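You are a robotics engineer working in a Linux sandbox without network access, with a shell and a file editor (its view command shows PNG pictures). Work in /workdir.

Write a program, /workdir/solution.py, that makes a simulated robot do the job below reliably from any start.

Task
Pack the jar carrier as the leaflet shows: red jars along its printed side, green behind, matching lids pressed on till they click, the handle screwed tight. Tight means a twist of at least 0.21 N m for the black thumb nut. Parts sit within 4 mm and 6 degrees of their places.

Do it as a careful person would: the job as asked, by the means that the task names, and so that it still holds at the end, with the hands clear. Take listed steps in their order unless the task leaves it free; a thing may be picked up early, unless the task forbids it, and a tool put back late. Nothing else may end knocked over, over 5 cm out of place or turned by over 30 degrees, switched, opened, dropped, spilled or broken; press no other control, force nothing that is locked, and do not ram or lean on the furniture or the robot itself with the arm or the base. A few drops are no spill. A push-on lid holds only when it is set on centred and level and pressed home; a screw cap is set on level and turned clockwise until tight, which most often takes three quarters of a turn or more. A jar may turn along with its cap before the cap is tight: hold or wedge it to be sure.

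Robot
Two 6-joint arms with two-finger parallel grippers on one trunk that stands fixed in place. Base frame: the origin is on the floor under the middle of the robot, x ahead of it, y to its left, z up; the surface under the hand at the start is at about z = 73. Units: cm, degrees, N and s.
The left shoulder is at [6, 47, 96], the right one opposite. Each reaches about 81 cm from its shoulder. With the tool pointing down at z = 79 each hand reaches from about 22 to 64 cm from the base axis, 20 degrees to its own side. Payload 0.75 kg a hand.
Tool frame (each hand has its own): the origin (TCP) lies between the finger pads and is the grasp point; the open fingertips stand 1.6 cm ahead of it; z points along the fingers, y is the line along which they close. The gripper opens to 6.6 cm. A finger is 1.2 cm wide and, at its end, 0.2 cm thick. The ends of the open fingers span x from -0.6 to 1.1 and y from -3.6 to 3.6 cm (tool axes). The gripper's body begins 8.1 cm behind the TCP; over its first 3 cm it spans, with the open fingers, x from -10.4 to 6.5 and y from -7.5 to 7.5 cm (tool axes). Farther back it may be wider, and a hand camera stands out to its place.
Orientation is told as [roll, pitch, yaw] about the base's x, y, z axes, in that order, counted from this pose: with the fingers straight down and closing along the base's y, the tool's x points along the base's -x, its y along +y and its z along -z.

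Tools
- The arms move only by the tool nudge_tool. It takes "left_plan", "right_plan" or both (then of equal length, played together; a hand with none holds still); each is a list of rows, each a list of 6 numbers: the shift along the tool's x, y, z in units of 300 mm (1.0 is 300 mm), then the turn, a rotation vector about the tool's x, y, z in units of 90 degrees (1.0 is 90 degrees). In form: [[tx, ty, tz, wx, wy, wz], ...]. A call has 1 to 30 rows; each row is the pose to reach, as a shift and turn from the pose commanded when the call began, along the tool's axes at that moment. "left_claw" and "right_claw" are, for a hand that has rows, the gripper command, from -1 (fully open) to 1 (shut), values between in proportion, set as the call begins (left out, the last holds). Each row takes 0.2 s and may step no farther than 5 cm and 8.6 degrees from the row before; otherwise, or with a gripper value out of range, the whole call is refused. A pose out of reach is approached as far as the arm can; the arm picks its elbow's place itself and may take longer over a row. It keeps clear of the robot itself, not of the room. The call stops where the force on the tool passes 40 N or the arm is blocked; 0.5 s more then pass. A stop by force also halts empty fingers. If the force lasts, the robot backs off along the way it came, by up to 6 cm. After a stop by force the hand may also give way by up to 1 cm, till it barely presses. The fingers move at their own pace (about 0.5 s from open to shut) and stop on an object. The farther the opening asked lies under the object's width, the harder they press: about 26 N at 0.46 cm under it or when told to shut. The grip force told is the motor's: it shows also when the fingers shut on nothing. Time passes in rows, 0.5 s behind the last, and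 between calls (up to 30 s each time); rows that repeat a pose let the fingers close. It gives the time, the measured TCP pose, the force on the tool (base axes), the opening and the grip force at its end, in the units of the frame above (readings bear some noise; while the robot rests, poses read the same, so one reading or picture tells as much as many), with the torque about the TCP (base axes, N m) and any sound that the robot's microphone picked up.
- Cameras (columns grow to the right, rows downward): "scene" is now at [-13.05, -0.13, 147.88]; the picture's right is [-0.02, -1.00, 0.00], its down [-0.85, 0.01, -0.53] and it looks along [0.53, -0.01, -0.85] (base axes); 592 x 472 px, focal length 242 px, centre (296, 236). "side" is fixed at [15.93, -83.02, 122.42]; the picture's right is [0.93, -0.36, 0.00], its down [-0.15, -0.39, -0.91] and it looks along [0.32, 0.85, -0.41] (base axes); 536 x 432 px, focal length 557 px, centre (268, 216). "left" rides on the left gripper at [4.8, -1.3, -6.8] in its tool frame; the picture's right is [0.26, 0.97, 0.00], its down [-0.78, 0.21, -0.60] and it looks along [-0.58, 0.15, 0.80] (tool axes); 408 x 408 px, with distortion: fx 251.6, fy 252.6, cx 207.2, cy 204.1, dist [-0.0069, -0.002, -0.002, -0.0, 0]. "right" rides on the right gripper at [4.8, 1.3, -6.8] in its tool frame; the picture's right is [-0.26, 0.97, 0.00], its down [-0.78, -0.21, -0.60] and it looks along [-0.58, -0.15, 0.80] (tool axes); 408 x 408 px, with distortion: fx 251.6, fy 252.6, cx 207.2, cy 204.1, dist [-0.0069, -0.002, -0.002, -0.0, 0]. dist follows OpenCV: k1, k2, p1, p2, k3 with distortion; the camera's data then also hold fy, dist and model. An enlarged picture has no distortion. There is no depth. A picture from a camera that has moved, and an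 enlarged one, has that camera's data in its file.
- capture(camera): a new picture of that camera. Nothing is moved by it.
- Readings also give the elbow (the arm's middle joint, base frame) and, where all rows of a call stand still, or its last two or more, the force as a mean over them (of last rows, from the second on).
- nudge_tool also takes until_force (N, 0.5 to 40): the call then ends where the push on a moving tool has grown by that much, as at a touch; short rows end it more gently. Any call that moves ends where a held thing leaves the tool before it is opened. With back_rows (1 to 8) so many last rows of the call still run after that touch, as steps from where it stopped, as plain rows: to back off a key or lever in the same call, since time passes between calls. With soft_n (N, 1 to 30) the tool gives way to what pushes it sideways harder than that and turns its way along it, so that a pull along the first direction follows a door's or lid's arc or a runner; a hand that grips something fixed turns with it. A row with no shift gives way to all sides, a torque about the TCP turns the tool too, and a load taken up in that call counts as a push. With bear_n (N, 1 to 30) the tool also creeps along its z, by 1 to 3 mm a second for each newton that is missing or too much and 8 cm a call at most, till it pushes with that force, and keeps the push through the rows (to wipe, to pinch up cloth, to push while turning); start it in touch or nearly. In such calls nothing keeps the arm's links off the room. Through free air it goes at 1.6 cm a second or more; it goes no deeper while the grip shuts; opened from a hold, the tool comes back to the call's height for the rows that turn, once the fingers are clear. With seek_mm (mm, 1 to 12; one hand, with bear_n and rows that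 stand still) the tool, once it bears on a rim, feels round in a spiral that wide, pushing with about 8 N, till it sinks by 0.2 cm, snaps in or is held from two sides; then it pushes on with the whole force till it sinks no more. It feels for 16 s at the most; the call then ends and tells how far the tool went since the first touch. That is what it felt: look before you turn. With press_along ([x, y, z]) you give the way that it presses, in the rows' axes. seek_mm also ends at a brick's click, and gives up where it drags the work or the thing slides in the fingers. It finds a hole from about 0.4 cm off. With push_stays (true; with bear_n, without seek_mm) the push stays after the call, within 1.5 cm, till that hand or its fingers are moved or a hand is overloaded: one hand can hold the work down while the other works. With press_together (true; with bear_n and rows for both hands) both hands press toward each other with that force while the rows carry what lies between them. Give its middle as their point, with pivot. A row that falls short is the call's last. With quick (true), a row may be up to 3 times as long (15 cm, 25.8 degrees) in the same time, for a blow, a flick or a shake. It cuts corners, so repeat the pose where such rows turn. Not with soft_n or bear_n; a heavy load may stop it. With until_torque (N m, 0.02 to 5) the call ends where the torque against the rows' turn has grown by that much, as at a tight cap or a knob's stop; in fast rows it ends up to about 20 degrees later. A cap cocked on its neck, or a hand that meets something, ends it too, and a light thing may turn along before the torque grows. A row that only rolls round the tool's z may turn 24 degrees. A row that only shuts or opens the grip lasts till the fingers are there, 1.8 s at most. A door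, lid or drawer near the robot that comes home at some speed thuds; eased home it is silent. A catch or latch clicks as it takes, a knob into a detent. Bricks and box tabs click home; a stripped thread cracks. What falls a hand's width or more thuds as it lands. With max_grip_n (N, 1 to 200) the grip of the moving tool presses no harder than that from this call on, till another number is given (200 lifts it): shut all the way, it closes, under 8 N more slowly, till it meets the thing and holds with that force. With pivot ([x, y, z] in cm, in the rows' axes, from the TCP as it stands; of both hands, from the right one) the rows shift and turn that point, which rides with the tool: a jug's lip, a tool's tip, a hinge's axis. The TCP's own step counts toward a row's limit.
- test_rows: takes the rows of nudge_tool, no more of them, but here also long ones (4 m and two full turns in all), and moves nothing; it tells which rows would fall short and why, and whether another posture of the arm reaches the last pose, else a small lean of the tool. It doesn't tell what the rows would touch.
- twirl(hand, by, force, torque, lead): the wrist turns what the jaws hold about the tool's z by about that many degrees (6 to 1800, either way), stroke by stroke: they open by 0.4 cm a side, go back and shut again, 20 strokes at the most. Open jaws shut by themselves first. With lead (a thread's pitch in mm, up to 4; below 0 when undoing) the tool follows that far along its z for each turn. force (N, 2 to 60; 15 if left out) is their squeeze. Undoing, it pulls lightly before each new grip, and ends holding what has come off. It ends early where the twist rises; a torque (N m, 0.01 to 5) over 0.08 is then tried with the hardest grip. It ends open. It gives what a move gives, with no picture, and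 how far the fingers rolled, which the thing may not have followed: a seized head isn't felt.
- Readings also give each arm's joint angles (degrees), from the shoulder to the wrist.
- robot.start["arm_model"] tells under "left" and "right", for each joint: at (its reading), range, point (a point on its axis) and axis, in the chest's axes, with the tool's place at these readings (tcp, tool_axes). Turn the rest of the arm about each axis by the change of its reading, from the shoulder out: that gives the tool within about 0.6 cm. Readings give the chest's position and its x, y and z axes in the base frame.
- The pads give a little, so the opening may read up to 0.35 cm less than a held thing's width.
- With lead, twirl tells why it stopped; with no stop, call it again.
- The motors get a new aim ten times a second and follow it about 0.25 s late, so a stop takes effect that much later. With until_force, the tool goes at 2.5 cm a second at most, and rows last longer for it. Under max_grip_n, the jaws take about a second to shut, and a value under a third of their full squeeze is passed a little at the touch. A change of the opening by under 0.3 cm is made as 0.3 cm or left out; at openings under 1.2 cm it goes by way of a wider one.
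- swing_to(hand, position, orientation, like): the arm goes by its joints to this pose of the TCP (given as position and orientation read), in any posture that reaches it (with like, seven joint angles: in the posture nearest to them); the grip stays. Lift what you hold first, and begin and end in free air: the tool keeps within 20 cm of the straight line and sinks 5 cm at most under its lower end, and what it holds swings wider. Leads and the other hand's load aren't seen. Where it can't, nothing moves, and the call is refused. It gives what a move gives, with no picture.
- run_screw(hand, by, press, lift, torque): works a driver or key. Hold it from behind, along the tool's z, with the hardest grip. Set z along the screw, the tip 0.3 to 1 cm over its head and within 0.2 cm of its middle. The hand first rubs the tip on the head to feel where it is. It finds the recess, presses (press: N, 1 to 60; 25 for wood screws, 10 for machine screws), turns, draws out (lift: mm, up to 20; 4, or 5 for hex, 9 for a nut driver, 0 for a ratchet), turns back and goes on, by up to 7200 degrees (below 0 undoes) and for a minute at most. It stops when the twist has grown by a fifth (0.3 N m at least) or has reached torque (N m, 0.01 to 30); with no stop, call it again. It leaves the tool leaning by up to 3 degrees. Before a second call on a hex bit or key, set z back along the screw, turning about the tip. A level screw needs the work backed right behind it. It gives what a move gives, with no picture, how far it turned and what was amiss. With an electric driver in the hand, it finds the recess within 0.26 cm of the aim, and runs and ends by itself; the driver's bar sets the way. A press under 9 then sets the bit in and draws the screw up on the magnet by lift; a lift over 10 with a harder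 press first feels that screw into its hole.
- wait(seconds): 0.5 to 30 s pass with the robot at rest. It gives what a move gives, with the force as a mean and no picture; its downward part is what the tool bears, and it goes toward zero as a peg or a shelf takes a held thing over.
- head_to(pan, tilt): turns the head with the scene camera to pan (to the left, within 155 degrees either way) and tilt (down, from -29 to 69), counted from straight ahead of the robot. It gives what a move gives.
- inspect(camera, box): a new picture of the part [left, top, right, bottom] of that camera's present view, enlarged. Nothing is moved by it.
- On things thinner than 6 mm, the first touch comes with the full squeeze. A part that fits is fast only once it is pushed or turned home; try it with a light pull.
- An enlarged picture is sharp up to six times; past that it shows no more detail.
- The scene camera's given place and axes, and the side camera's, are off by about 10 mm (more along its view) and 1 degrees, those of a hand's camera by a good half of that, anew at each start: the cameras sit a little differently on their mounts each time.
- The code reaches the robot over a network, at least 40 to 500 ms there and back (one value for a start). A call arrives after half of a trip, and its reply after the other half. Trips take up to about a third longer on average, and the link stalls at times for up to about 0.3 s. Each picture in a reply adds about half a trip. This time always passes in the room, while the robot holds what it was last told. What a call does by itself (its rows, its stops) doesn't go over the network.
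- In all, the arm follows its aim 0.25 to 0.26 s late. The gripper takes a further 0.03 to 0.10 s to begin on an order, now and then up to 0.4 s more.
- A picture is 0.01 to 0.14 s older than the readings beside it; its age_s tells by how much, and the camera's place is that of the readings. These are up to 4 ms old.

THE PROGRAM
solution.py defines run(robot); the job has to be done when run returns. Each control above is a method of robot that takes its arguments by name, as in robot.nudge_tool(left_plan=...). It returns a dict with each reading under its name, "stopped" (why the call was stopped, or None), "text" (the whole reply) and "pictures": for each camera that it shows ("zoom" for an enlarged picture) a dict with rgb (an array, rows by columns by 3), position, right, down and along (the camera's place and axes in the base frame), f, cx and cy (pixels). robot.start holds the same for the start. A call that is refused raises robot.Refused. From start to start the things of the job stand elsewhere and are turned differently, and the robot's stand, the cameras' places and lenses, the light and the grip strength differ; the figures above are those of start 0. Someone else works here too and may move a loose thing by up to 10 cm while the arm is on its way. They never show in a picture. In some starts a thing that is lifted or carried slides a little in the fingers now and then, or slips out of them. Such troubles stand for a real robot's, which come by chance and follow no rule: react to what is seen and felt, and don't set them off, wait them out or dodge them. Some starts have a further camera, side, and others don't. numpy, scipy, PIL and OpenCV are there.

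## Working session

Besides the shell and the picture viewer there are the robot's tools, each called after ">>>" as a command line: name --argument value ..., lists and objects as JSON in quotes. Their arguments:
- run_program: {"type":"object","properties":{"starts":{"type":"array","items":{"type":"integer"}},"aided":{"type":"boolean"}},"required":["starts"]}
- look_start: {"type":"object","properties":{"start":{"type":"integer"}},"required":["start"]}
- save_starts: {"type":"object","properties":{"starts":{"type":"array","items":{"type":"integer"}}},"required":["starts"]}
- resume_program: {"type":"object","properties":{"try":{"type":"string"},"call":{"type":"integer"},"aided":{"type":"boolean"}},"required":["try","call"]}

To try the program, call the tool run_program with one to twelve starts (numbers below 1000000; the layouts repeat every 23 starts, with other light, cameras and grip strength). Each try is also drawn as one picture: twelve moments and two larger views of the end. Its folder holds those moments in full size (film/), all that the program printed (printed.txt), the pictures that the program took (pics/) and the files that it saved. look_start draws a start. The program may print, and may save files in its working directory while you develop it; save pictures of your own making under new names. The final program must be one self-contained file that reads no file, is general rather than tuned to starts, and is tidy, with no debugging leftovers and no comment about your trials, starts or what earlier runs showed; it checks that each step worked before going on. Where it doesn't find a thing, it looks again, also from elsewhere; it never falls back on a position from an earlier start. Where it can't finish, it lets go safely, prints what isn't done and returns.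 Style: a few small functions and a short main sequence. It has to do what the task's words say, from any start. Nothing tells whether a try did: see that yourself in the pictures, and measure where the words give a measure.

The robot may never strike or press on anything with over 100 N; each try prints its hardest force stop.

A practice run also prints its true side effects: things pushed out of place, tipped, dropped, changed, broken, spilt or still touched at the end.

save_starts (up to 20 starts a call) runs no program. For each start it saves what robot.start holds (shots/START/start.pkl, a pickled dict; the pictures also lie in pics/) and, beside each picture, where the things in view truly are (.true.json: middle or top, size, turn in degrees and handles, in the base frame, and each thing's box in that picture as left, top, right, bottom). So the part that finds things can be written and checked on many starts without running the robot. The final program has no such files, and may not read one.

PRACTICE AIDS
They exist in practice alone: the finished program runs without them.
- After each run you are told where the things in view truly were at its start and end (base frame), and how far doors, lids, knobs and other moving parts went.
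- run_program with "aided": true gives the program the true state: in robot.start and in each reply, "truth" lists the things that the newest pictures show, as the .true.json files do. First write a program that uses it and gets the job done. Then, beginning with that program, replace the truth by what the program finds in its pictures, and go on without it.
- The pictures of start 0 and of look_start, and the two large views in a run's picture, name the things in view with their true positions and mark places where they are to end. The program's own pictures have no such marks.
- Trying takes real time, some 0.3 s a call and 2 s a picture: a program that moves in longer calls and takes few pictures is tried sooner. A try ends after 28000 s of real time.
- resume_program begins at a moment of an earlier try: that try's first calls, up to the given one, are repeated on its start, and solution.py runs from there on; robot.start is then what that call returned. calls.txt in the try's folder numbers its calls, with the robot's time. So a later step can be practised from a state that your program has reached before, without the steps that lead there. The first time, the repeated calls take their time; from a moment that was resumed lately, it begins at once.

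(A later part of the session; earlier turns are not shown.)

>>> run_program --starts '[10,9,3,1]' --aided true

```text
start 10: the program ran to its end; ended at 311 s after 163 calls; force stops 0; side effects: pc carrier is still touched; pc crunchy0 is still touched; picture: runs/012_start10/film.png
truly, at the start (base frame, cm): jar carrier middle [54.3, -1.5, 80.5], turned -91.0 degrees; long divider middle [45.0, -28.3, 75.4], turned -91.0 degrees; short divider middle [38.0, -28.1, 75.4], turned -91.0 degrees; short divider middle [41.5, -28.2, 75.4], turned -91.0 degrees; smooth paste jar middle [40.0, 3.4, 76.4], turned -57.0 degrees; smooth paste jar middle [50.4, 16.6, 76.4], turned 114.0 degrees; smooth paste jar middle [60.5, 14.6, 76.4], turned -95.0 degrees; crunchy paste jar middle [39.9, 23.9, 76.4], turned -95.0 degrees; crunchy paste jar middle [50.4, 25.7, 76.4], turned -91.0 degrees; crunchy paste jar middle [63.1, 25.2, 76.4], turned 177.0 degrees; carrier handle middle [53.0, 31.5, 73.8], turned 0.0 degrees; red jar lid middle [55.5, -17.5, 73.7], turned -91.0 degrees; red jar lid middle [51.9, -27.2, 73.7], turned -92.0 degrees; red jar lid middle [51.9, -35.7, 73.7], turned -100.0 degrees; green jar lid middle [62.5, -18.3, 73.7], turned -90.0 degrees; green jar lid middle [60.6, -26.9, 73.7], turned -88.0 degrees
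truly, at the end (base frame, cm): jar carrier middle [43.6, -1.4, 80.5], turned -93.0 degrees; long divider middle [43.6, -1.5, 75.6], turned -93.0 degrees; short divider middle [43.4, -4.8, 75.6], turned 176.0 degrees; short divider middle [43.7, 1.8, 75.6], turned 171.0 degrees; smooth paste jar middle [42.2, 17.1, 76.4], turned -57.0 degrees; smooth paste jar middle [50.4, 16.6, 76.4], turned 114.0 degrees; smooth paste jar middle [60.5, 14.6, 76.4], turned -95.0 degrees; crunchy paste jar middle [47.7, 4.0, 79.6], turned -113.0 degrees; crunchy paste jar middle [46.9, -1.7, 77.2], turned -154.0 degrees; crunchy paste jar middle [46.6, -8.1, 77.2], turned 113.0 degrees; carrier handle middle [53.0, 31.5, 73.8], turned 0.0 degrees; red jar lid middle [55.5, -17.5, 73.7], turned -91.0 degrees; red jar lid middle [51.9, -27.2, 73.7], turned -92.0 degrees; red jar lid middle [51.9, -35.7, 73.7], turned -100.0 degrees; green jar lid middle [62.5, -18.3, 73.7], turned -90.0 degrees; green jar lid middle [60.6, -26.9, 73.7], turned -88.0 degrees
<run_path>.Trouble: the green jar did not go home
calls 163 sim 311.0 real 495

start 9: the program ran to its end; ended at 586 s after 337 calls; force stops 0; side effects: none; picture: runs/012_start9/film.png
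truly, at the start (base frame, cm): jar carrier middle [52.0, 5.2, 80.5], turned -90.0 degrees; long divider middle [42.6, -22.9, 75.4], turned -98.0 degrees; short divider middle [35.6, -21.9, 75.4], turned -98.0 degrees; short divider middle [39.1, -22.4, 75.4], turned -98.0 degrees; smooth paste jar middle [38.3, 22.0, 76.4], turned -118.0 degrees; smooth paste jar middle [53.6, 21.5, 76.4], turned -80.0 degrees; smooth paste jar middle [60.8, 20.8, 76.4], turned -92.0 degrees; crunchy paste jar middle [43.9, 30.7, 76.4], turned -104.0 degrees; crunchy paste jar middle [52.8, 30.9, 76.4], turned -97.0 degrees; crunchy paste jar middle [63.1, 29.1, 76.4], turned -94.0 degrees; carrier handle middle [53.0, 36.5, 73.8], turned 0.0 degrees; red jar lid middle [50.5, -12.6, 73.7], turned -76.0 degrees; red jar lid middle [55.6, -21.1, 73.7], turned -90.0 degrees; red jar lid middle [51.6, -31.6, 73.7], turned -69.0 degrees; green jar lid middle [61.7, -12.7, 73.7], turned -110.0 degrees; green jar lid middle [62.5, -21.4, 73.7], turned -91.0 degrees
truly, at the end (base frame, cm): jar carrier middle [44.1, 3.0, 80.5], turned -85.0 degrees; long divider middle [44.1, 3.0, 75.6], turned -85.0 degrees; short divider middle [44.4, -0.3, 75.6], turned -175.0 degrees; short divider middle [43.8, 6.2, 75.6], turned -176.0 degrees; smooth paste jar middle [40.8, 2.7, 77.2], turned -143.0 degrees; smooth paste jar middle [41.4, -3.8, 77.2], turned -91.0 degrees; smooth paste jar middle [40.3, 9.3, 77.2], turned 18.0 degrees; crunchy paste jar middle [47.0, 9.7, 77.2], turned -99.0 degrees; crunchy paste jar middle [47.0, 2.8, 77.2], turned -151.0 degrees; crunchy paste jar middle [48.0, -3.2, 77.2], turned -135.0 degrees; carrier handle middle [53.0, 36.5, 73.8], turned 0.0 degrees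; red jar lid middle [50.5, -12.6, 73.7], turned -76.0 degrees; red jar lid middle [57.6, -30.2, 73.7], turned -92.0 degrees; red jar lid middle [51.6, -31.6, 73.7], turned -69.0 degrees; green jar lid middle [47.0, 2.8, 80.3], turned -105.0 degrees; green jar lid middle [47.0, 9.7, 80.3], turned -41.0 degrees
<run_path>.Trouble: the red lid is not where it was
calls 337 sim 584.7 real 947

start 3: the program ran to its end; ended at 340 s after 184 calls; force stops 0; side effects: pc carrier is still touched; pc crunchy0 is still touched; picture: runs/012_start3/film.png
truly, at the start (base frame, cm): jar carrier middle [56.4, -6.3, 80.5], turned -93.0 degrees; long divider middle [43.7, -33.0, 75.4], turned -85.0 degrees; short divider middle [36.8, -33.6, 75.4], turned -85.0 degrees; short divider middle [40.3, -33.3, 75.4], turned -85.0 degrees; smooth paste jar middle [40.4, 11.9, 76.4], turned -96.0 degrees; smooth paste jar middle [41.1, 2.2, 76.4], turned 90.0 degrees; smooth paste jar middle [50.0, 10.5, 76.4], turned -105.0 degrees; crunchy paste jar middle [45.9, 19.4, 76.4], turned -95.0 degrees; crunchy paste jar middle [59.2, 11.0, 76.4], turned -58.0 degrees; crunchy paste jar middle [70.5, 19.0, 76.4], turned -98.0 degrees; carrier handle middle [48.0, 25.2, 73.8], turned 0.0 degrees; red jar lid middle [55.1, -22.9, 73.7], turned -76.0 degrees; red jar lid middle [50.7, -31.6, 73.7], turned -93.0 degrees; red jar lid middle [53.5, -39.1, 73.7], turned -88.0 degrees; green jar lid middle [62.5, -23.3, 73.7], turned -90.0 degrees; green jar lid middle [58.1, -31.2, 73.7], turned -97.0 degrees
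truly, at the end (base frame, cm): jar carrier middle [42.5, -4.4, 80.5], turned -97.0 degrees; long divider middle [42.5, -4.6, 75.6], turned -97.0 degrees; short divider middle [42.1, -7.8, 75.6], turned -8.0 degrees; short divider middle [42.9, -1.3, 75.6], turned 168.0 degrees; smooth paste jar middle [40.4, 11.9, 76.4], turned -96.0 degrees; smooth paste jar middle [52.2, 20.3, 76.4], turned 120.0 degrees; smooth paste jar middle [50.0, 10.5, 76.4], turned -105.0 degrees; crunchy paste jar middle [46.9, 0.7, 79.4], turned -133.0 degrees; crunchy paste jar middle [45.9, -5.1, 77.2], turned -111.0 degrees; crunchy paste jar middle [45.1, -11.1, 77.2], turned -149.0 degrees; carrier handle middle [48.0, 25.2, 73.8], turned 0.0 degrees; red jar lid middle [55.1, -22.9, 73.7], turned -76.0 degrees; red jar lid middle [50.7, -31.6, 73.7], turned -93.0 degrees; red jar lid middle [53.5, -39.1, 73.7], turned -88.0 degrees; green jar lid middle [62.5, -23.3, 73.7], turned -90.0 degrees; green jar lid middle [58.1, -31.2, 73.7], turned -97.0 degrees
<run_path>.Trouble: the green jar did not go home
calls 184 sim 340.1 real 535

start 1: the program ran to its end; ended at 356 s after 175 calls; force stops 0; side effects: none; picture: runs/012_start1/film.png
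truly, at the start (base frame, cm): jar carrier middle [57.3, 3.9, 80.5], turned -91.0 degrees; long divider middle [42.0, -23.2, 75.4], turned -86.0 degrees; short divider middle [35.0, -23.7, 75.4], turned -86.0 degrees; short divider middle [38.5, -23.4, 75.4], turned -86.0 degrees; smooth paste jar middle [41.4, 16.2, 76.4], turned -115.0 degrees; smooth paste jar middle [52.3, 20.3, 76.4], turned -95.0 degrees; smooth paste jar middle [63.6, 20.7, 76.4], turned -98.0 degrees; crunchy paste jar middle [41.7, 27.9, 76.4], turned -123.0 degrees; crunchy paste jar middle [51.0, 28.9, 76.4], turned -82.0 degrees; crunchy paste jar middle [69.2, 30.1, 76.4], turned -73.0 degrees; carrier handle middle [51.0, 34.9, 73.8], turned 2.0 degrees; red jar lid middle [52.2, -13.1, 73.7], turned -83.0 degrees; red jar lid middle [49.5, -20.3, 73.7], turned -87.0 degrees; red jar lid middle [53.8, -27.6, 73.7], turned -89.0 degrees; green jar lid middle [63.0, -13.2, 73.7], turned 24.0 degrees; green jar lid middle [65.8, -22.4, 73.7], turned -100.0 degrees
truly, at the end (base frame, cm): jar carrier middle [43.2, 1.0, 80.5], turned -74.0 degrees; long divider middle [43.2, 0.9, 75.6], turned -74.0 degrees; short divider middle [44.1, -2.3, 75.6], turned -165.0 degrees; short divider middle [42.4, 4.2, 75.6], turned -164.0 degrees; smooth paste jar middle [41.4, 16.2, 76.4], turned -115.0 degrees; smooth paste jar middle [52.3, 20.3, 76.4], turned -95.0 degrees; smooth paste jar middle [63.6, 20.7, 76.4], turned -98.0 degrees; crunchy paste jar middle [46.5, 2.0, 77.2], turned -167.0 degrees; crunchy paste jar middle [48.3, -4.4, 77.2], turned -126.0 degrees; crunchy paste jar middle [69.0, 30.2, 76.4], turned -79.0 degrees; carrier handle middle [51.0, 34.9, 73.8], turned 2.0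 degrees; red jar lid middle [52.2, -13.1, 73.7], turned -83.0 degrees; red jar lid middle [49.5, -20.3, 73.7], turned -87.0 degrees; red jar lid middle [53.1, -27.9, 73.7], turned -89.0 degrees; green jar lid middle [63.0, -13.2, 73.7], turned 24.0 degrees; green jar lid middle [65.8, -22.4, 73.7], turned -100.0 degrees
<run_path>.Trouble: stopped in row 6 (left hand): the held thing left the tool; the commanded pose is now the measured one
calls 175 sim 355.9 real 550
```

```bash
cd /workdir && awk '/STEP 4 /,0' runs/012_start10/log.txt | cut -c1-260 | tail -75
```

```text
 127  245.8 STEP 4 green jar
 127  245.8 PICK green jar left at [50.39 25.73] cost 3.2 lean 21 tcp [-0.22  0.    6.12]
 128  251.7  move l [2, 9, 2] to [50.18 25.73 83.4 ] lean 21 err [0.31 0.25 0.06] 0.6 dq [ 0.34  0.19 -0.44  0.28  0.26 -0.33] F [0.6, -0.2, 1.3] w 6.38
 129  251.7   look#52 scene mean 0.94 n7 green jar 0.96 d[-0.01 -0.01  0.  ] 
 130  251.7   look#53 left mean 0.91 n3 green jar 0.90 d[-0.08  0.    0.05] 
 131  255.2  move l [2, 3] to [50.15 25.72 81.8 ] lean 21 err [-0.11 -0.23  0.02] 0.5 dq [-0.23 -0.03 -0.05 -0.34  0.07  0.48] F [0.5, -0.5, 0.9] w 6.38
 132  255.2   look#54 left mean 0.91 n3 green jar 0.94 d[-0.    0.01 -0.01] 
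 133  257.5  move l [2, 2] to [50.15 25.72 81.8 ] lean 21 err [-0.09  0.02 -0.08] 0.2 dq [-0.08  0.03  0.1   0.15  0.09 -0.32] F [-1.6, 1.1, 1.1] w 6.38
 134  257.5   look#55 left mean 0.92 n3 green jar 0.92 d[ 0.   -0.02  0.  ] 
 135  260.3  move l [1, 5] to [50.16 25.71 79.12] lean 21 err [0.05 0.07 0.06] 0.3 dq [-0.01  0.01 -0.18  0.34  0.39 -0.19] F [0.2, 0.4, 0.6] w 6.38
 136  261.8  grip l (0,) w 4.9 f 29.7 F [0.4, -0.2, 6.3]
 136  261.8 INSERT carrier [ 3.31 -0.    0.8 ]
 137  267.4  move l [6, 12, 3] to [46.72 -1.41 86.19] lean 21 err [-0.23 -0.19  0.42] 0.3 dq [-0.24 -0.51  0.23 -0.13 -0.03 -0.15] F [0.5, -1.7, -0.2] w 4.9
 138  267.4   look#56 scene mean 0.94 n13 green jar 1.00 d[-0.01  0.08  0.06] tilt 0.4; carrier 0.92 d[-0. -0.  0.] 
 139  267.4   look#57 left mean 0.94 n4 green jar 0.86 d[ 0.01 -0.06  0.02] tilt 0.6; carrier -1.00 d[ 0.09 -0.03 -0.04] 
 140  271.2  move l [1, 5] to [46.72 -1.42 84.13] lean 21 err [ 0.03 -0.14  0.11] 0.2 dq [-0.11  0.12 -0.41  0.2   0.09 -0.19] F [0.9, -0.7, 1.1] w 4.9
 141  271.2   look#58 left mean 0.93 n7 green jar 0.91 d[-0. -0.  0.] tilt 0.2; carrier -1.00 d[0.02 0.02 0.  ] 
 141  271.2 SEAT carrier [ 3.31 -0.    0.8 ]
 142  275.4  move l [11] to [46.74 -1.41 79.93] lean 21 err [-0.1  -0.13  0.03] 0.4 dq [-0.14 -0.04  0.06 -0.05 -0.14  0.26] F [-1.9, 1.3, 1.6] w 4.9
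 143  276.5  press l 1.5 err [ 0.04 -0.08  0.01] 0.2 dq [ 0.01  0.09 -0.15 -0.14 -0.12  0.18] F [-1.8, 1.2, 3.4] T [-0.12, -0.07, 0.04] w 4.9
 143  276.5 RELEASE carrier
 144  278.0  grip l (5.9,) w 5.89 f 0.0 F [-1.3, 1.0, 1.6]
 145  279.9  move l [5] to [46.61 -1.53 83.75] lean 21 err [-0.06  0.14 -0.5 ] 0.5 dq [-0.02  0.33  0.22  0.22 -0.1   0.14] F [1.2, -1.5, -1.4] w 5.89
 146  279.9   look#59 scene mean 0.93 n12 green jar 0.96 d[-0.09  0.03  0.05] 
 147  279.9   look#60 left mean 0.94 n9 green jar 0.91 d[ 0.08 -0.   -0.08] 
 147  279.9    TRUE carrier [43.6, -1.4, 80.5] -3.0 believed [43.5  -1.38] -3.3
 147  279.9    TRUE long divider [-0.09 -0.11  2.6 ] yaw 0.0 tilt 0 [73.8, 77.4]
 147  279.9    TRUE short divider [-0.02 -3.41  2.6 ] yaw 269.0 tilt 0 [73.8, 77.4]
 147  279.9    TRUE short divider [-0.07  3.2   2.6 ] yaw 269.0 tilt 0 [73.8, 77.4]
 147  279.9    TRUE crunchy paste jar [ 3.32 -0.23  4.2 ] yaw -62.0 tilt 0 [73.8, 80.6]
 147  279.9    TRUE crunchy paste jar [ 3.35 -6.53  4.2 ] yaw 206.0 tilt 0 [73.8, 80.6]
 147  279.9 STEP 5 green jar
 147  279.9 PICK green jar left at [39.9  23.97] cost 5.3 lean 27 tcp [-0.32  0.    5.71]
 148  285.2  move l [2, 7, 2] to [39.68 24.19 83.4 ] lean 27 err [ 0.08  0.12 -0.11] 0.2 dq [ 0.21  0.18  0.03 -0.36 -0.16  0.32] F [0.4, -0.7, 2.3] w 6.38
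 149  285.2   look#61 scene mean 0.93 n6 green jar 0.94 d[-0.01  0.    0.  ] 
 150  285.2   look#62 left mean 0.89 n7 green jar 0.89 d[-0.05  0.04  0.04] 
 151  288.6  move l [1, 3] to [39.67 24.19 81.8 ] lean 27 err [-0.04  0.03  0.01] 0.4 dq [ 0.01 -0.03 -0.19  1.27  0.56 -1.25] F [0.7, 0.4, 1.7] w 6.38
 152  288.6   look#63 left mean 0.90 n7 green jar 0.93 d[-0.01  0.    0.01] 
 153  291.6  move l [1, 6] to [39.66 24.18 78.72] lean 27 err [-0.04 -0.02 -0.08] 0.2 dq [-0.    0.13 -0.   -0.66  0.04  0.86] F [0.6, 0.6, 0.4] w 6.38
 154  293.1  grip l (0,) w 4.9 f 30.2 F [0.1, -0.8, 2.9]
 154  293.1 INSERT carrier [3.3 6.6 0.8]
 155  299.1  move l [8, 9, 5] to [47.02  5.32 85.64] lean 27 err [ 0.05 -0.18  0.4 ] 0.7 dq [-0.01 -0.26 -0.18 -0.42 -0.03  0.67] F [0.8, 0.0, 0.2] w 4.9
 156  299.1   look#64 scene mean 0.94 n10 green jar 0.94 d[0.01 0.06 0.04] tilt 0.5; carrier 0.94 d[-0.01  0.    0.  ] 
 157  299.1   look#65 left mean 0.87 n3 green jar 0.77 d[-0.06 -0.05  0.05] tilt 0.2; carrier -1.00 d[ 0.07 -0.03 -0.06] 
 158  302.9  move l [1, 5] to [47.02  5.33 83.56] lean 27 err [ 0.02 -0.02  0.06] 0.4 dq [ 0.02 -0.11  0.17 -0.17 -0.3  -0.16] F [0.5, -0.4, 0.3] w 4.9
 159  302.9   look#66 left mean 0.00 n0 green jar -1.00 d[ 0.02 -0.02  0.  ] tilt 0.5; carrier -1.00 d[ 0.   -0.01 -0.02] 
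 159  302.9 SEAT carrier [3.3 6.6 0.8]
 160  306.9  move l [11] to [47.02  5.33 79.36] lean 27 err [ 0.33 -0.97  2.51] 2.8 dq [-0.32 -2.06 -0.53 -0.95 -0.1   0.03] F [-3.4, 3.7, 20.4] w 4.9
 161  308.2  press l 3 err [ 0.32 -0.97  2.49] 2.8 dq [-0.34 -2.05 -0.57 -0.85 -0.03  0.44] F [-5.4, 2.5, 22.2] T [1.1, 0.65, 0.19] w 4.9
 162  309.5  press l 6 err [ 0.33 -0.94  2.47] 2.5 dq [-0.39 -2.   -0.73 -0.24  0.24 -0.12] F [-1.2, -0.7, 24.4] T [1.36, 1.15, -0.15] w 4.9
 163  311.0  press l 10 err [ 0.32 -0.92  2.46] 2.4 dq [-0.43 -1.98 -0.81  0.1   0.4  -0.18] F [-2.1, -1.5, 24.9] T [1.34, 0.87, 0.11] w 4.9
 163  311.0 Traceback (most recent call last): / File "solution.py", line 1665, in run / globals()["STEPS_"] = STEPS; _run(Spy(robot)) / File "solution.py", line 1567, in run / packer.pack(step) / File "solution.py", line 1557, in pack / self.insert(arm, base,
```

```bash
cd /workdir && cat dev/mont.py; awk '/STEP 9 /,0' runs/012_start9/log.txt | grep -v TRUE | cut -c1-240 | tail -95
```

```text
import sys
from PIL import Image, ImageDraw
def mont(files, out, cols=3, scale=1.0):
    ims=[Image.open(f).convert('RGB') for f in files]
    ims=[i.resize((int(i.width*scale),int(i.height*scale)),Image.LANCZOS) for i in ims]
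    w=max(i.width for i in ims); h=max(i.height for i in ims)
    rows=(len(ims)+cols-1)//cols
    W=Image.new('RGB',(w*min(cols,len(ims)),h*rows))
    for j,(im,f) in enumerate(zip(ims,files)):
        ImageDraw.Draw(im).text((2,2),f.split('/')[-1][:-4],fill=(255,255,0))
        W.paste(im,((j%cols)*w,(j//cols)*h))
    W.save(out)
if __name__=='__main__':
    mont(sys.argv[4:],sys.argv[1],int(sys.argv[2]),float(sys.argv[3]))
 262  466.6   look#108 right mean 0.78 n3 green lid 0.87 d[0.11 0.11 0.05] 
 262  466.6 STEP 10 green lid
 262  466.6 PICK green lid right at [ 61.08 -12.86] cost 3.3 lean 21 tcp [-0.22  0.    1.97]
 263  471.7  move r [1, 7, 3] to [ 60.93 -13.02  78.  ] lean 21 err [ 0.29 -0.56  0.12] 0.6 dq [-0.57 -0.2   0.16  0.04  0.08  0.01] F [-0.6, -0.2, 0.7] w 6.58
 264  471.7   look#109 scene mean 0.89 n10 green lid 0.96 d[-0.02  0.02 -0.  ] 
 265  471.7   look#110 right mean 0.93 n1 green lid 0.93 d[ 0.06 -0.01 -0.02] 
 266  474.7  move r [2, 3] to [ 60.92 -13.01  76.4 ] lean 21 err [0.19 0.3  0.09] 0.6 dq [ 0.15  0.38 -0.81  0.02 -0.17 -0.04] F [-0.6, 0.0, 0.5] w 6.58
 267  474.7   look#111 right mean 0.91 n1 green lid 0.91 d[ 0.02  0.01 -0.01] 
 268  477.1  move r [2, 2] to [ 60.93 -12.99  76.4 ] lean 21 err [-0.08  0.13 -0.11] 0.4 dq [ 0.05  0.35 -0.54  0.3   0.45 -0.04] F [-0.3, -0.3, 1.3] w 6.58
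 269  477.1   look#112 right mean 0.90 n1 green lid 0.90 d[ 0.01 -0.01  0.  ] 
 270  479.4  move r [1, 3] to [ 60.94 -13.    74.97] lean 21 err [-0.01  0.04  0.09] 0.2 dq [ 0.05 -0.05 -0.06 -0.09  0.11 -0.08] F [-5.3, -2.0, 0.3] w 6.58
 271  480.9  grip r (0,) w 5.1 f 33.1 F [-6.7, -3.9, 0.8]
 271  480.9 INSERT green jar [0.  0.  5.6]
 272  485.3  move r [5, 9, 1] to [46.62  2.95 85.25] lean 21 err [-0.28  0.18  0.23] 0.4 dq [ 0.37 -0.49  0.57 -0.28 -0.33  0.26] F [1.2, 1.4, 0.6] w 5.1
 273  485.3   look#113 scene mean 0.80 n13 green lid -1.00 d[-0.  0.  0.] tilt 0.3; green jar 0.78 d[-0.01  0.    0.  ] LOW short divider:0.48
 274  485.3   look#114 right mean 0.77 n5 green lid 0.85 d[-0.08 -0.08  0.03] tilt 0.3; green jar 0.82 d[0.04 0.01 0.02] LOW red jar:0.45
 275  490.7  move r [1, 4] to [46.69  3.01 83.22] lean 21 err [ 0.03 -0.04 -0.26] 0.5 dq [-0.04  0.54 -0.64 -0.02  0.51 -0.2 ] F [0.7, 1.0, 1.0] w 5.1
 276  490.7   look#115 right mean 0.82 n6 green lid 0.91 d[ 0.    0.   -0.01] tilt 0.4; green jar 0.97 d[ 0.02 -0.04 -0.01] LOW red jar:0.29
 276  490.7 PRESS_LID green jar [0.  0.  5.6]
 277  493.1  move r [3] to [46.7   2.97 82.13] lean 21 err [-0.09 -0.17 -0.46] 0.4 dq [-0.02  0.08  0.65 -0.08 -0.39  0.03] F [1.9, 1.7, 0.4] w 5.1
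 278  494.6  press r 5 err [-0.01 -0.09  0.1 ] 0.1 dq [-0.02 -0.26  0.31 -0.1   0.    0.02] F [-2.7, -3.0, 5.6] T [-0.06, -0.06, -0.02] w 5.1
 279  496.1  press r 10 err [-0.01 -0.08  0.08] 0.3 dq [-0.06  0.03 -0.31  0.07  0.62 -0.11] F [-2.7, -4.4, 10.3] T [0.03, -0.12, 0.0] w 5.1
 280  497.5  press r 15 err [-0.1  -0.12  0.06] 0.5 dq [-0.   -0.02 -0.22  0.02  0.78  0.08] F [-0.1, -1.6, 14.8] T [0.1, -0.17, 0.01] w 5.1
 281  499.0    TEXT nudge_tool heard: snap
 281  499.0  press r 20 err [-0.09 -0.17 -0.07] 0.6 dq [-0.05  0.08 -0.16  0.05  0.73  0.02] F [2.3, 4.1, 20.2] T [0.04, -0.14, -0.02] w 5.1
 282  500.4  press r 25 err [-0.2  -0.25 -0.06] 0.9 dq [-0.05 -0.07  0.04  0.21  0.97 -0.07] F [1.5, 1.9, 22.1] T [0.08, -0.03, -0.02] w 5.1
 283  501.9  press r 30 err [-0.24 -0.28 -0.09] 1.2 dq [ 0.04 -0.02 -0.06 -0.11  1.23  0.31] F [2.4, 1.6, 26.0] T [0.13, -0.08, 0.01] w 5.1
 284  505.2  press r 1.5 err [-0.14 -0.14 -0.03] 0.8 dq [ 0.04  0.15 -0.43 -0.1   1.08  0.21] F [-2.4, -1.8, 4.7] T [-0.09, 0.18, 0.06] w 5.1
 284  505.2 RELEASE green jar
 285  506.6  grip r (6.1,) w 6.1 f 0.1 F [-2.3, -2.5, 1.1]
 286  508.3  move r [4] to [46.22  2.51 83.88] lean 19 err [-0.06 -0.13 -0.47] 0.4 dq [-0.01  0.26  0.32 -0.08 -0.17  0.07] F [-0.4, -0.4, -2.9] w 6.1
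 287  508.3   look#116 scene mean 0.77 n13 green lid 0.79 d[-0.15  0.01 -0.04] 
 288  508.3   look#117 right mean 0.73 n7 green lid 0.63 d[ 0.41  0.07 -0.02] LOW green jar:0.43
 288  508.3 STEP 11 green lid
 288  508.3 SET_ASIDE green lid [47.47 -3.45 79.43]
 288  508.3 PICK green lid right at [ 70.14 -28.54] cost 9.9 lean 38 tcp [-0.5  0.   1.9]
 289  519.0  move r [1, 10, 3] to [ 69.7  -28.29  78.  ] lean 38 err [ 0.4  -0.39  0.86] 1.4 dq [-0.5  -0.84  0.2   0.03 -0.37  0.48] F [1.5, 0.2, 1.5] w 6.6
 290  519.0   look#118 scene mean 0.99 n3 green lid 0.97 d[-0.05  0.01 -0.  ] 
 291  519.0   look#119 right mean 0.86 n1 green lid 0.86 d[ 0.04 -0.04  0.05] 
 292  522.3  move r [2, 5] to [ 69.66 -28.29  76.4 ] lean 38 err [-0.12  0.21 -0.2 ] 0.4 dq [ 0.16  0.33 -0.43  0.42  0.32 -0.42] F [-5.4, -2.8, 2.5] w 6.6
 293  522.3   look#120 right mean 0.87 n1 green lid 0.87 d[-0.03  0.01  0.01] 
 294  524.7  move r [2, 2] to [ 69.63 -28.28  76.4 ] lean 38 err [-0.15  0.11 -0.23] 0.3 dq [ 0.13  0.2  -0.08  0.21  0.22  0.11] F [-6.7, -3.7, 1.5] w 6.6
 295  524.7   look#121 right mean 0.89 n1 green lid 0.89 d[-0.01 -0.    0.01] 
 296  527.2  move r [2, 2] to [ 69.62 -28.28  76.4 ] lean 38 err [-0.01  0.06 -0.02] 0.3 dq [ 0.06  0.29 -0.61  0.2   0.48  0.01] F [-4.1, -2.5, 0.9] w 6.6
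 297  527.2   look#122 right mean 0.89 n1 green lid 0.89 d[0. 0. 0.] 
 298  529.6  move r [1, 3] to [ 69.62 -28.28  74.9 ] lean 38 err [0.03 0.09 0.56] 0.2 dq [ 0.04 -0.59  0.09  0.27  0.33 -0.22] F [-4.7, -2.0, 1.9] w 6.6
 299  531.1  grip r (0,) w 5.12 f 32.9 F [-3.8, -2.6, 1.7]
 299  531.1 PUT_ON_TABLE [ 62. -27.  73.]
 300  533.5  move r [1, 6] to [ 61.48 -27.    77.46] lean 38 err [-0.2   0.07 -0.27] 0.7 dq [ 0.11  0.18  0.06  0.79  0.09 -1.13] F [3.4, 2.6, -2.0] w 5.12
 301  533.5   look#123 scene mean 0.96 n4 green lid -1.00 d[-0.  0.  0.] tilt 0.6 
 302  533.5   look#124 right mean 0.83 n1 green lid 0.83 d[ 0.02  0.   -0.02] tilt 0.5 
 303  536.1  move r [1, 3] to [ 61.48 -27.01  75.48] lean 38 err [-0.15 -0.1   0.1 ] 0.3 dq [ 0.05 -0.34  0.49 -0.66  0.14  0.56] F [-2.1, -0.8, 2.6] w 5.12
 304  537.3  press r 3 err [-0.09 -0.1   0.07] 0.3 dq [-0.07 -0.25  0.25  0.56  0.05 -0.41] F [-2.6, -0.1, 3.8] T [0.06, -0.05, 0.03] w 5.12
 304  537.3 RELEASE
 305  538.8  grip r (6.12,) w 6.12 f 0.0 F [-2.0, -1.0, 0.6]
 306  540.2  move r [3] to [ 61.33 -27.22  77.5 ] lean 37 err [-0.01 -0.07 -0.11] 0.3 dq [-0.06  0.12 -0.09  0.38  0.14 -0.55] F [2.7, 1.7, -2.2] w 6.12
 307  540.2   look#125 scene mean 0.96 n4 green lid -1.00 d[-0.  0.  0.] 
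 308  540.2   look#126 right mean 0.97 n1 green lid 0.97 d[0.02 0.   0.04] 
 308  540.2 PICK green lid right at [ 61.92 -27.09] cost 6.1 lean 8 tcp [0.01 0.   1.92]
 309  544.1  move r [1, 4, 1] to [ 61.93 -27.09  78.  ] lean 8 err [-0.06 -0.13  0.12] 0.5 dq [ 0.06 -0.47  0.75 -0.53 -0.36  0.35] F [-1.9, -0.3, 1.3] w 6.6
 310  544.1   look#127 scene mean 0.95 n5 green lid 0.97 d[0.01 0.02 0.  ] 
 311  544.1   look#128 right mean 0.99 n1 green lid 0.99 d[-0.02 -0.04 -0.01] 
 312  547.0  move r [1, 3] to [ 61.93 -27.08  76.4 ] lean 8 err [ 0.03 -0.06  0.02] 0.4 dq [ 0.06  0.03 -0.08 -0.4   0.08  0.37] F [-1.4, -0.6, 1.4] w 6.6
 313  547.0   look#129 right mean 0.90 n1 green lid 0.90 d[ 0.02  0.01 -0.03] 
 314  549.4  move r [1, 3] to [ 61.95 -27.07  74.92] lean 8 err [0.26 0.02 0.44] 0.5 dq [-0.05 -0.15 -0.55 -0.08  0.29  0.15] F [-1.4, -0.5, 0.3] w 6.6
 315  550.9  grip r (0,) w 5.08 f 33.8 F [-0.8, 0.4, 4.2]
 315  550.9 INSERT green jar [0.  0.  5.6]
 316  556.3  move r [6, 12, 2] to [47.58 -3.13 85.53] lean 8 err [-0.08  0.03  0.2 ] 0.3 dq [ 0.1  -0.59  0.78 -0.11 -0.49  0.14] F [0.8, 1.1, 1.4] w 5.08
 317  556.3   look#130 scene mean 0.81 n16 green lid 1.00 d[ 0.02 -0.01  0.03] tilt 0.7; green jar 0.88 d[-0.02 -0.02  0.  ] 
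 318  556.3   look#131 right mean 0.85 n5 green lid 0.84 d[-0.04 -0.01  0.02] tilt 0.7; green jar 0.84 d[ 0.06  0.01 -0.01] 
 319  559.8  move r [1, 4] to [47.57 -3.15 83.5 ] lean 9 err [0.13 0.13 0.22] 0.2 dq [ 0.05  0.3  -0.99 -0.18  0.53  0.09] F [0.0, 0.6, 0.8] w 5.08
 320  559.8   look#132 right mean 0.88 n4 green lid 0.93 d[-0.01 -0.    0.02] tilt 0.1; green jar 0.95 d[0.02 0.   0.  ] 
 321  562.0  move r [1, 2] to [47.58 -3.16 83.49] lean 10 err [-0.04 -0.1  -0.36] 0.4 dq [ 0.02  0.31  0.06 -0.2   0.    0.23] F [1.3, 2.9, 0.4] w 5.08
 322  562.0   look#133 right mean 0.85 n4 green lid 0.84 d[-0.01  0.01  0.01] tilt 0.3; green jar 0.97 d[-0.02 -0.    0.01] 
 322  562.0 PRESS_LID green jar [0.  0.  5.6]
 323  563.9  move r [3] to [47.57 -3.16 82.38] lean 10 err [ 0.   -0.06  0.18] 0.2 dq [-0.03 -0.06 -0.26 -0.03  0.49 -0.11] F [-0.1, -0.6, 0.7] w 5.08
 324  565.4  press r 5 err [-0.06 -0.05  0.14] 0.4 dq [ 0.   -0.4   0.51 -0.   -0.17  0.4 ] F [1.4, 1.6, 8.5] T [-0.04, 0.1, 0.03] w 5.08
 325  566.8  press r 10 err [-0.06 -0.03  0.13] 0.1 dq [ 0.02 -0.23  0.19 -0.01  0.1   0.12] F [1.3, 0.1, 10.0] T [-0.04, 0.11, -0.03] w 5.08
 326  568.3  press r 15 err [-0.06 -0.03  0.11] 0.2 dq [-0.05 -0.28  0.32  0.23 -0.05 -0.15] F [-2.0, -3.0, 15.1] T [0.0, 0.0, 0.0] w 5.08
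 327  569.7    TEXT nudge_tool heard: snap
 327  569.7  press r 20 err [-0.06 -0.05  0.  ] 0.3 dq [ 0.01 -0.08  0.14 -0.03  0.1   0.31] F [1.8, 0.5, 16.9] T [0.1, 0.05, 0.0] w 5.08
 328  571.2  press r 25 err [-0.09 -0.08 -0.03] 0.3 dq [-0.   -0.1   0.22  0.03  0.13  0.18] F [-0.1, 0.3, 20.5] T [0.13, 0.14, -0.06] w 5.07
 329  572.7  press r 30 err [-0.1  -0.08 -0.05] 0.4 dq [-0.01 -0.01  0.07  0.08  0.28  0.05] F [2.2, 0.5, 25.4] T [-0.05, 0.1, 0.03] w 5.07
 330  575.9  press r 1.5 err [0.1  0.07 0.06] 0.3 dq [-0.01  0.03 -0.14 -0.07 -0.18 -0.09] F [1.9, 2.3, 4.9] T [-0.15, 0.13, 0.02] w 5.07
 330  575.9 RELEASE green jar
 331  577.4  grip r (6.07,) w 6.05 f 0.1 F [0.4, -0.6, 0.0]
 332  578.8  move r [3] to [47.6  -3.27 83.99] lean 10 err [-0.07 -0.13 -0.24] 0.4 dq [-0.01  0.02  0.38 -0.06 -0.08 -0.25] F [0.5, -0.3, -1.3] w 6.05
 333  578.8   look#134 scene mean 0.81 n17 green lid 0.93 d[ 0.07 -0.05  0.02] 
 334  578.8   look#135 right mean 0.82 n4 green lid 0.79 d[-0.08 -0.01  0.08] 
 334  578.8 STEP 12 red lid
 334  578.8 PICK red lid right at [ 55.05 -21.26] cost 3.0 lean 21 tcp [-0.22  0.    1.97]
 335  584.7  move r [2, 5, 3] to [ 54.86 -21.37  77.99] lean 21 err [ 0.18 -0.47  0.12] 0.5 dq [-0.53 -0.31  0.42  0.08 -0.37 -0.19] F [0.6, 0.4, 0.3] w 6.56
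 336  584.7   look#136 scene mean 0.72 n8 red lid 0.12 d[-0.  0.  0.] LOW red lid:0.12
 337  584.7   look#137 right mean 0.06 n1 red lid 0.06 d[0. 0. 0.] LOW red lid:0.06
 337  584.7 Traceback (most recent call last): / File "solution.py", line 1665, in run / globals()["STEPS_"] = STEPS; _run(Spy(robot)) / File "solution.py", line 1567, in run / packer.pack(step) / File "solution.py", line 1550, in pack / se
```

```bash
cd /workdir && ls runs/012_start10/film | head -30; python3 dev/mont.py /tmp/a.png 2 0.8 runs/012_start10/o064_scene.jpg runs/012_start10/o065_left.jpg runs/012_start10/o066_left.jpg $(ls runs/012_start10/film/*.png | tail -2)
```

```text
00_0s.png
01_18s.png
02_42s.png
03_63s.png
04_86s.png
05_111s.png
06_127s.png
07_156s.png
08_194s.png
09_232s.png
10_275s.png
11_311s.png
```

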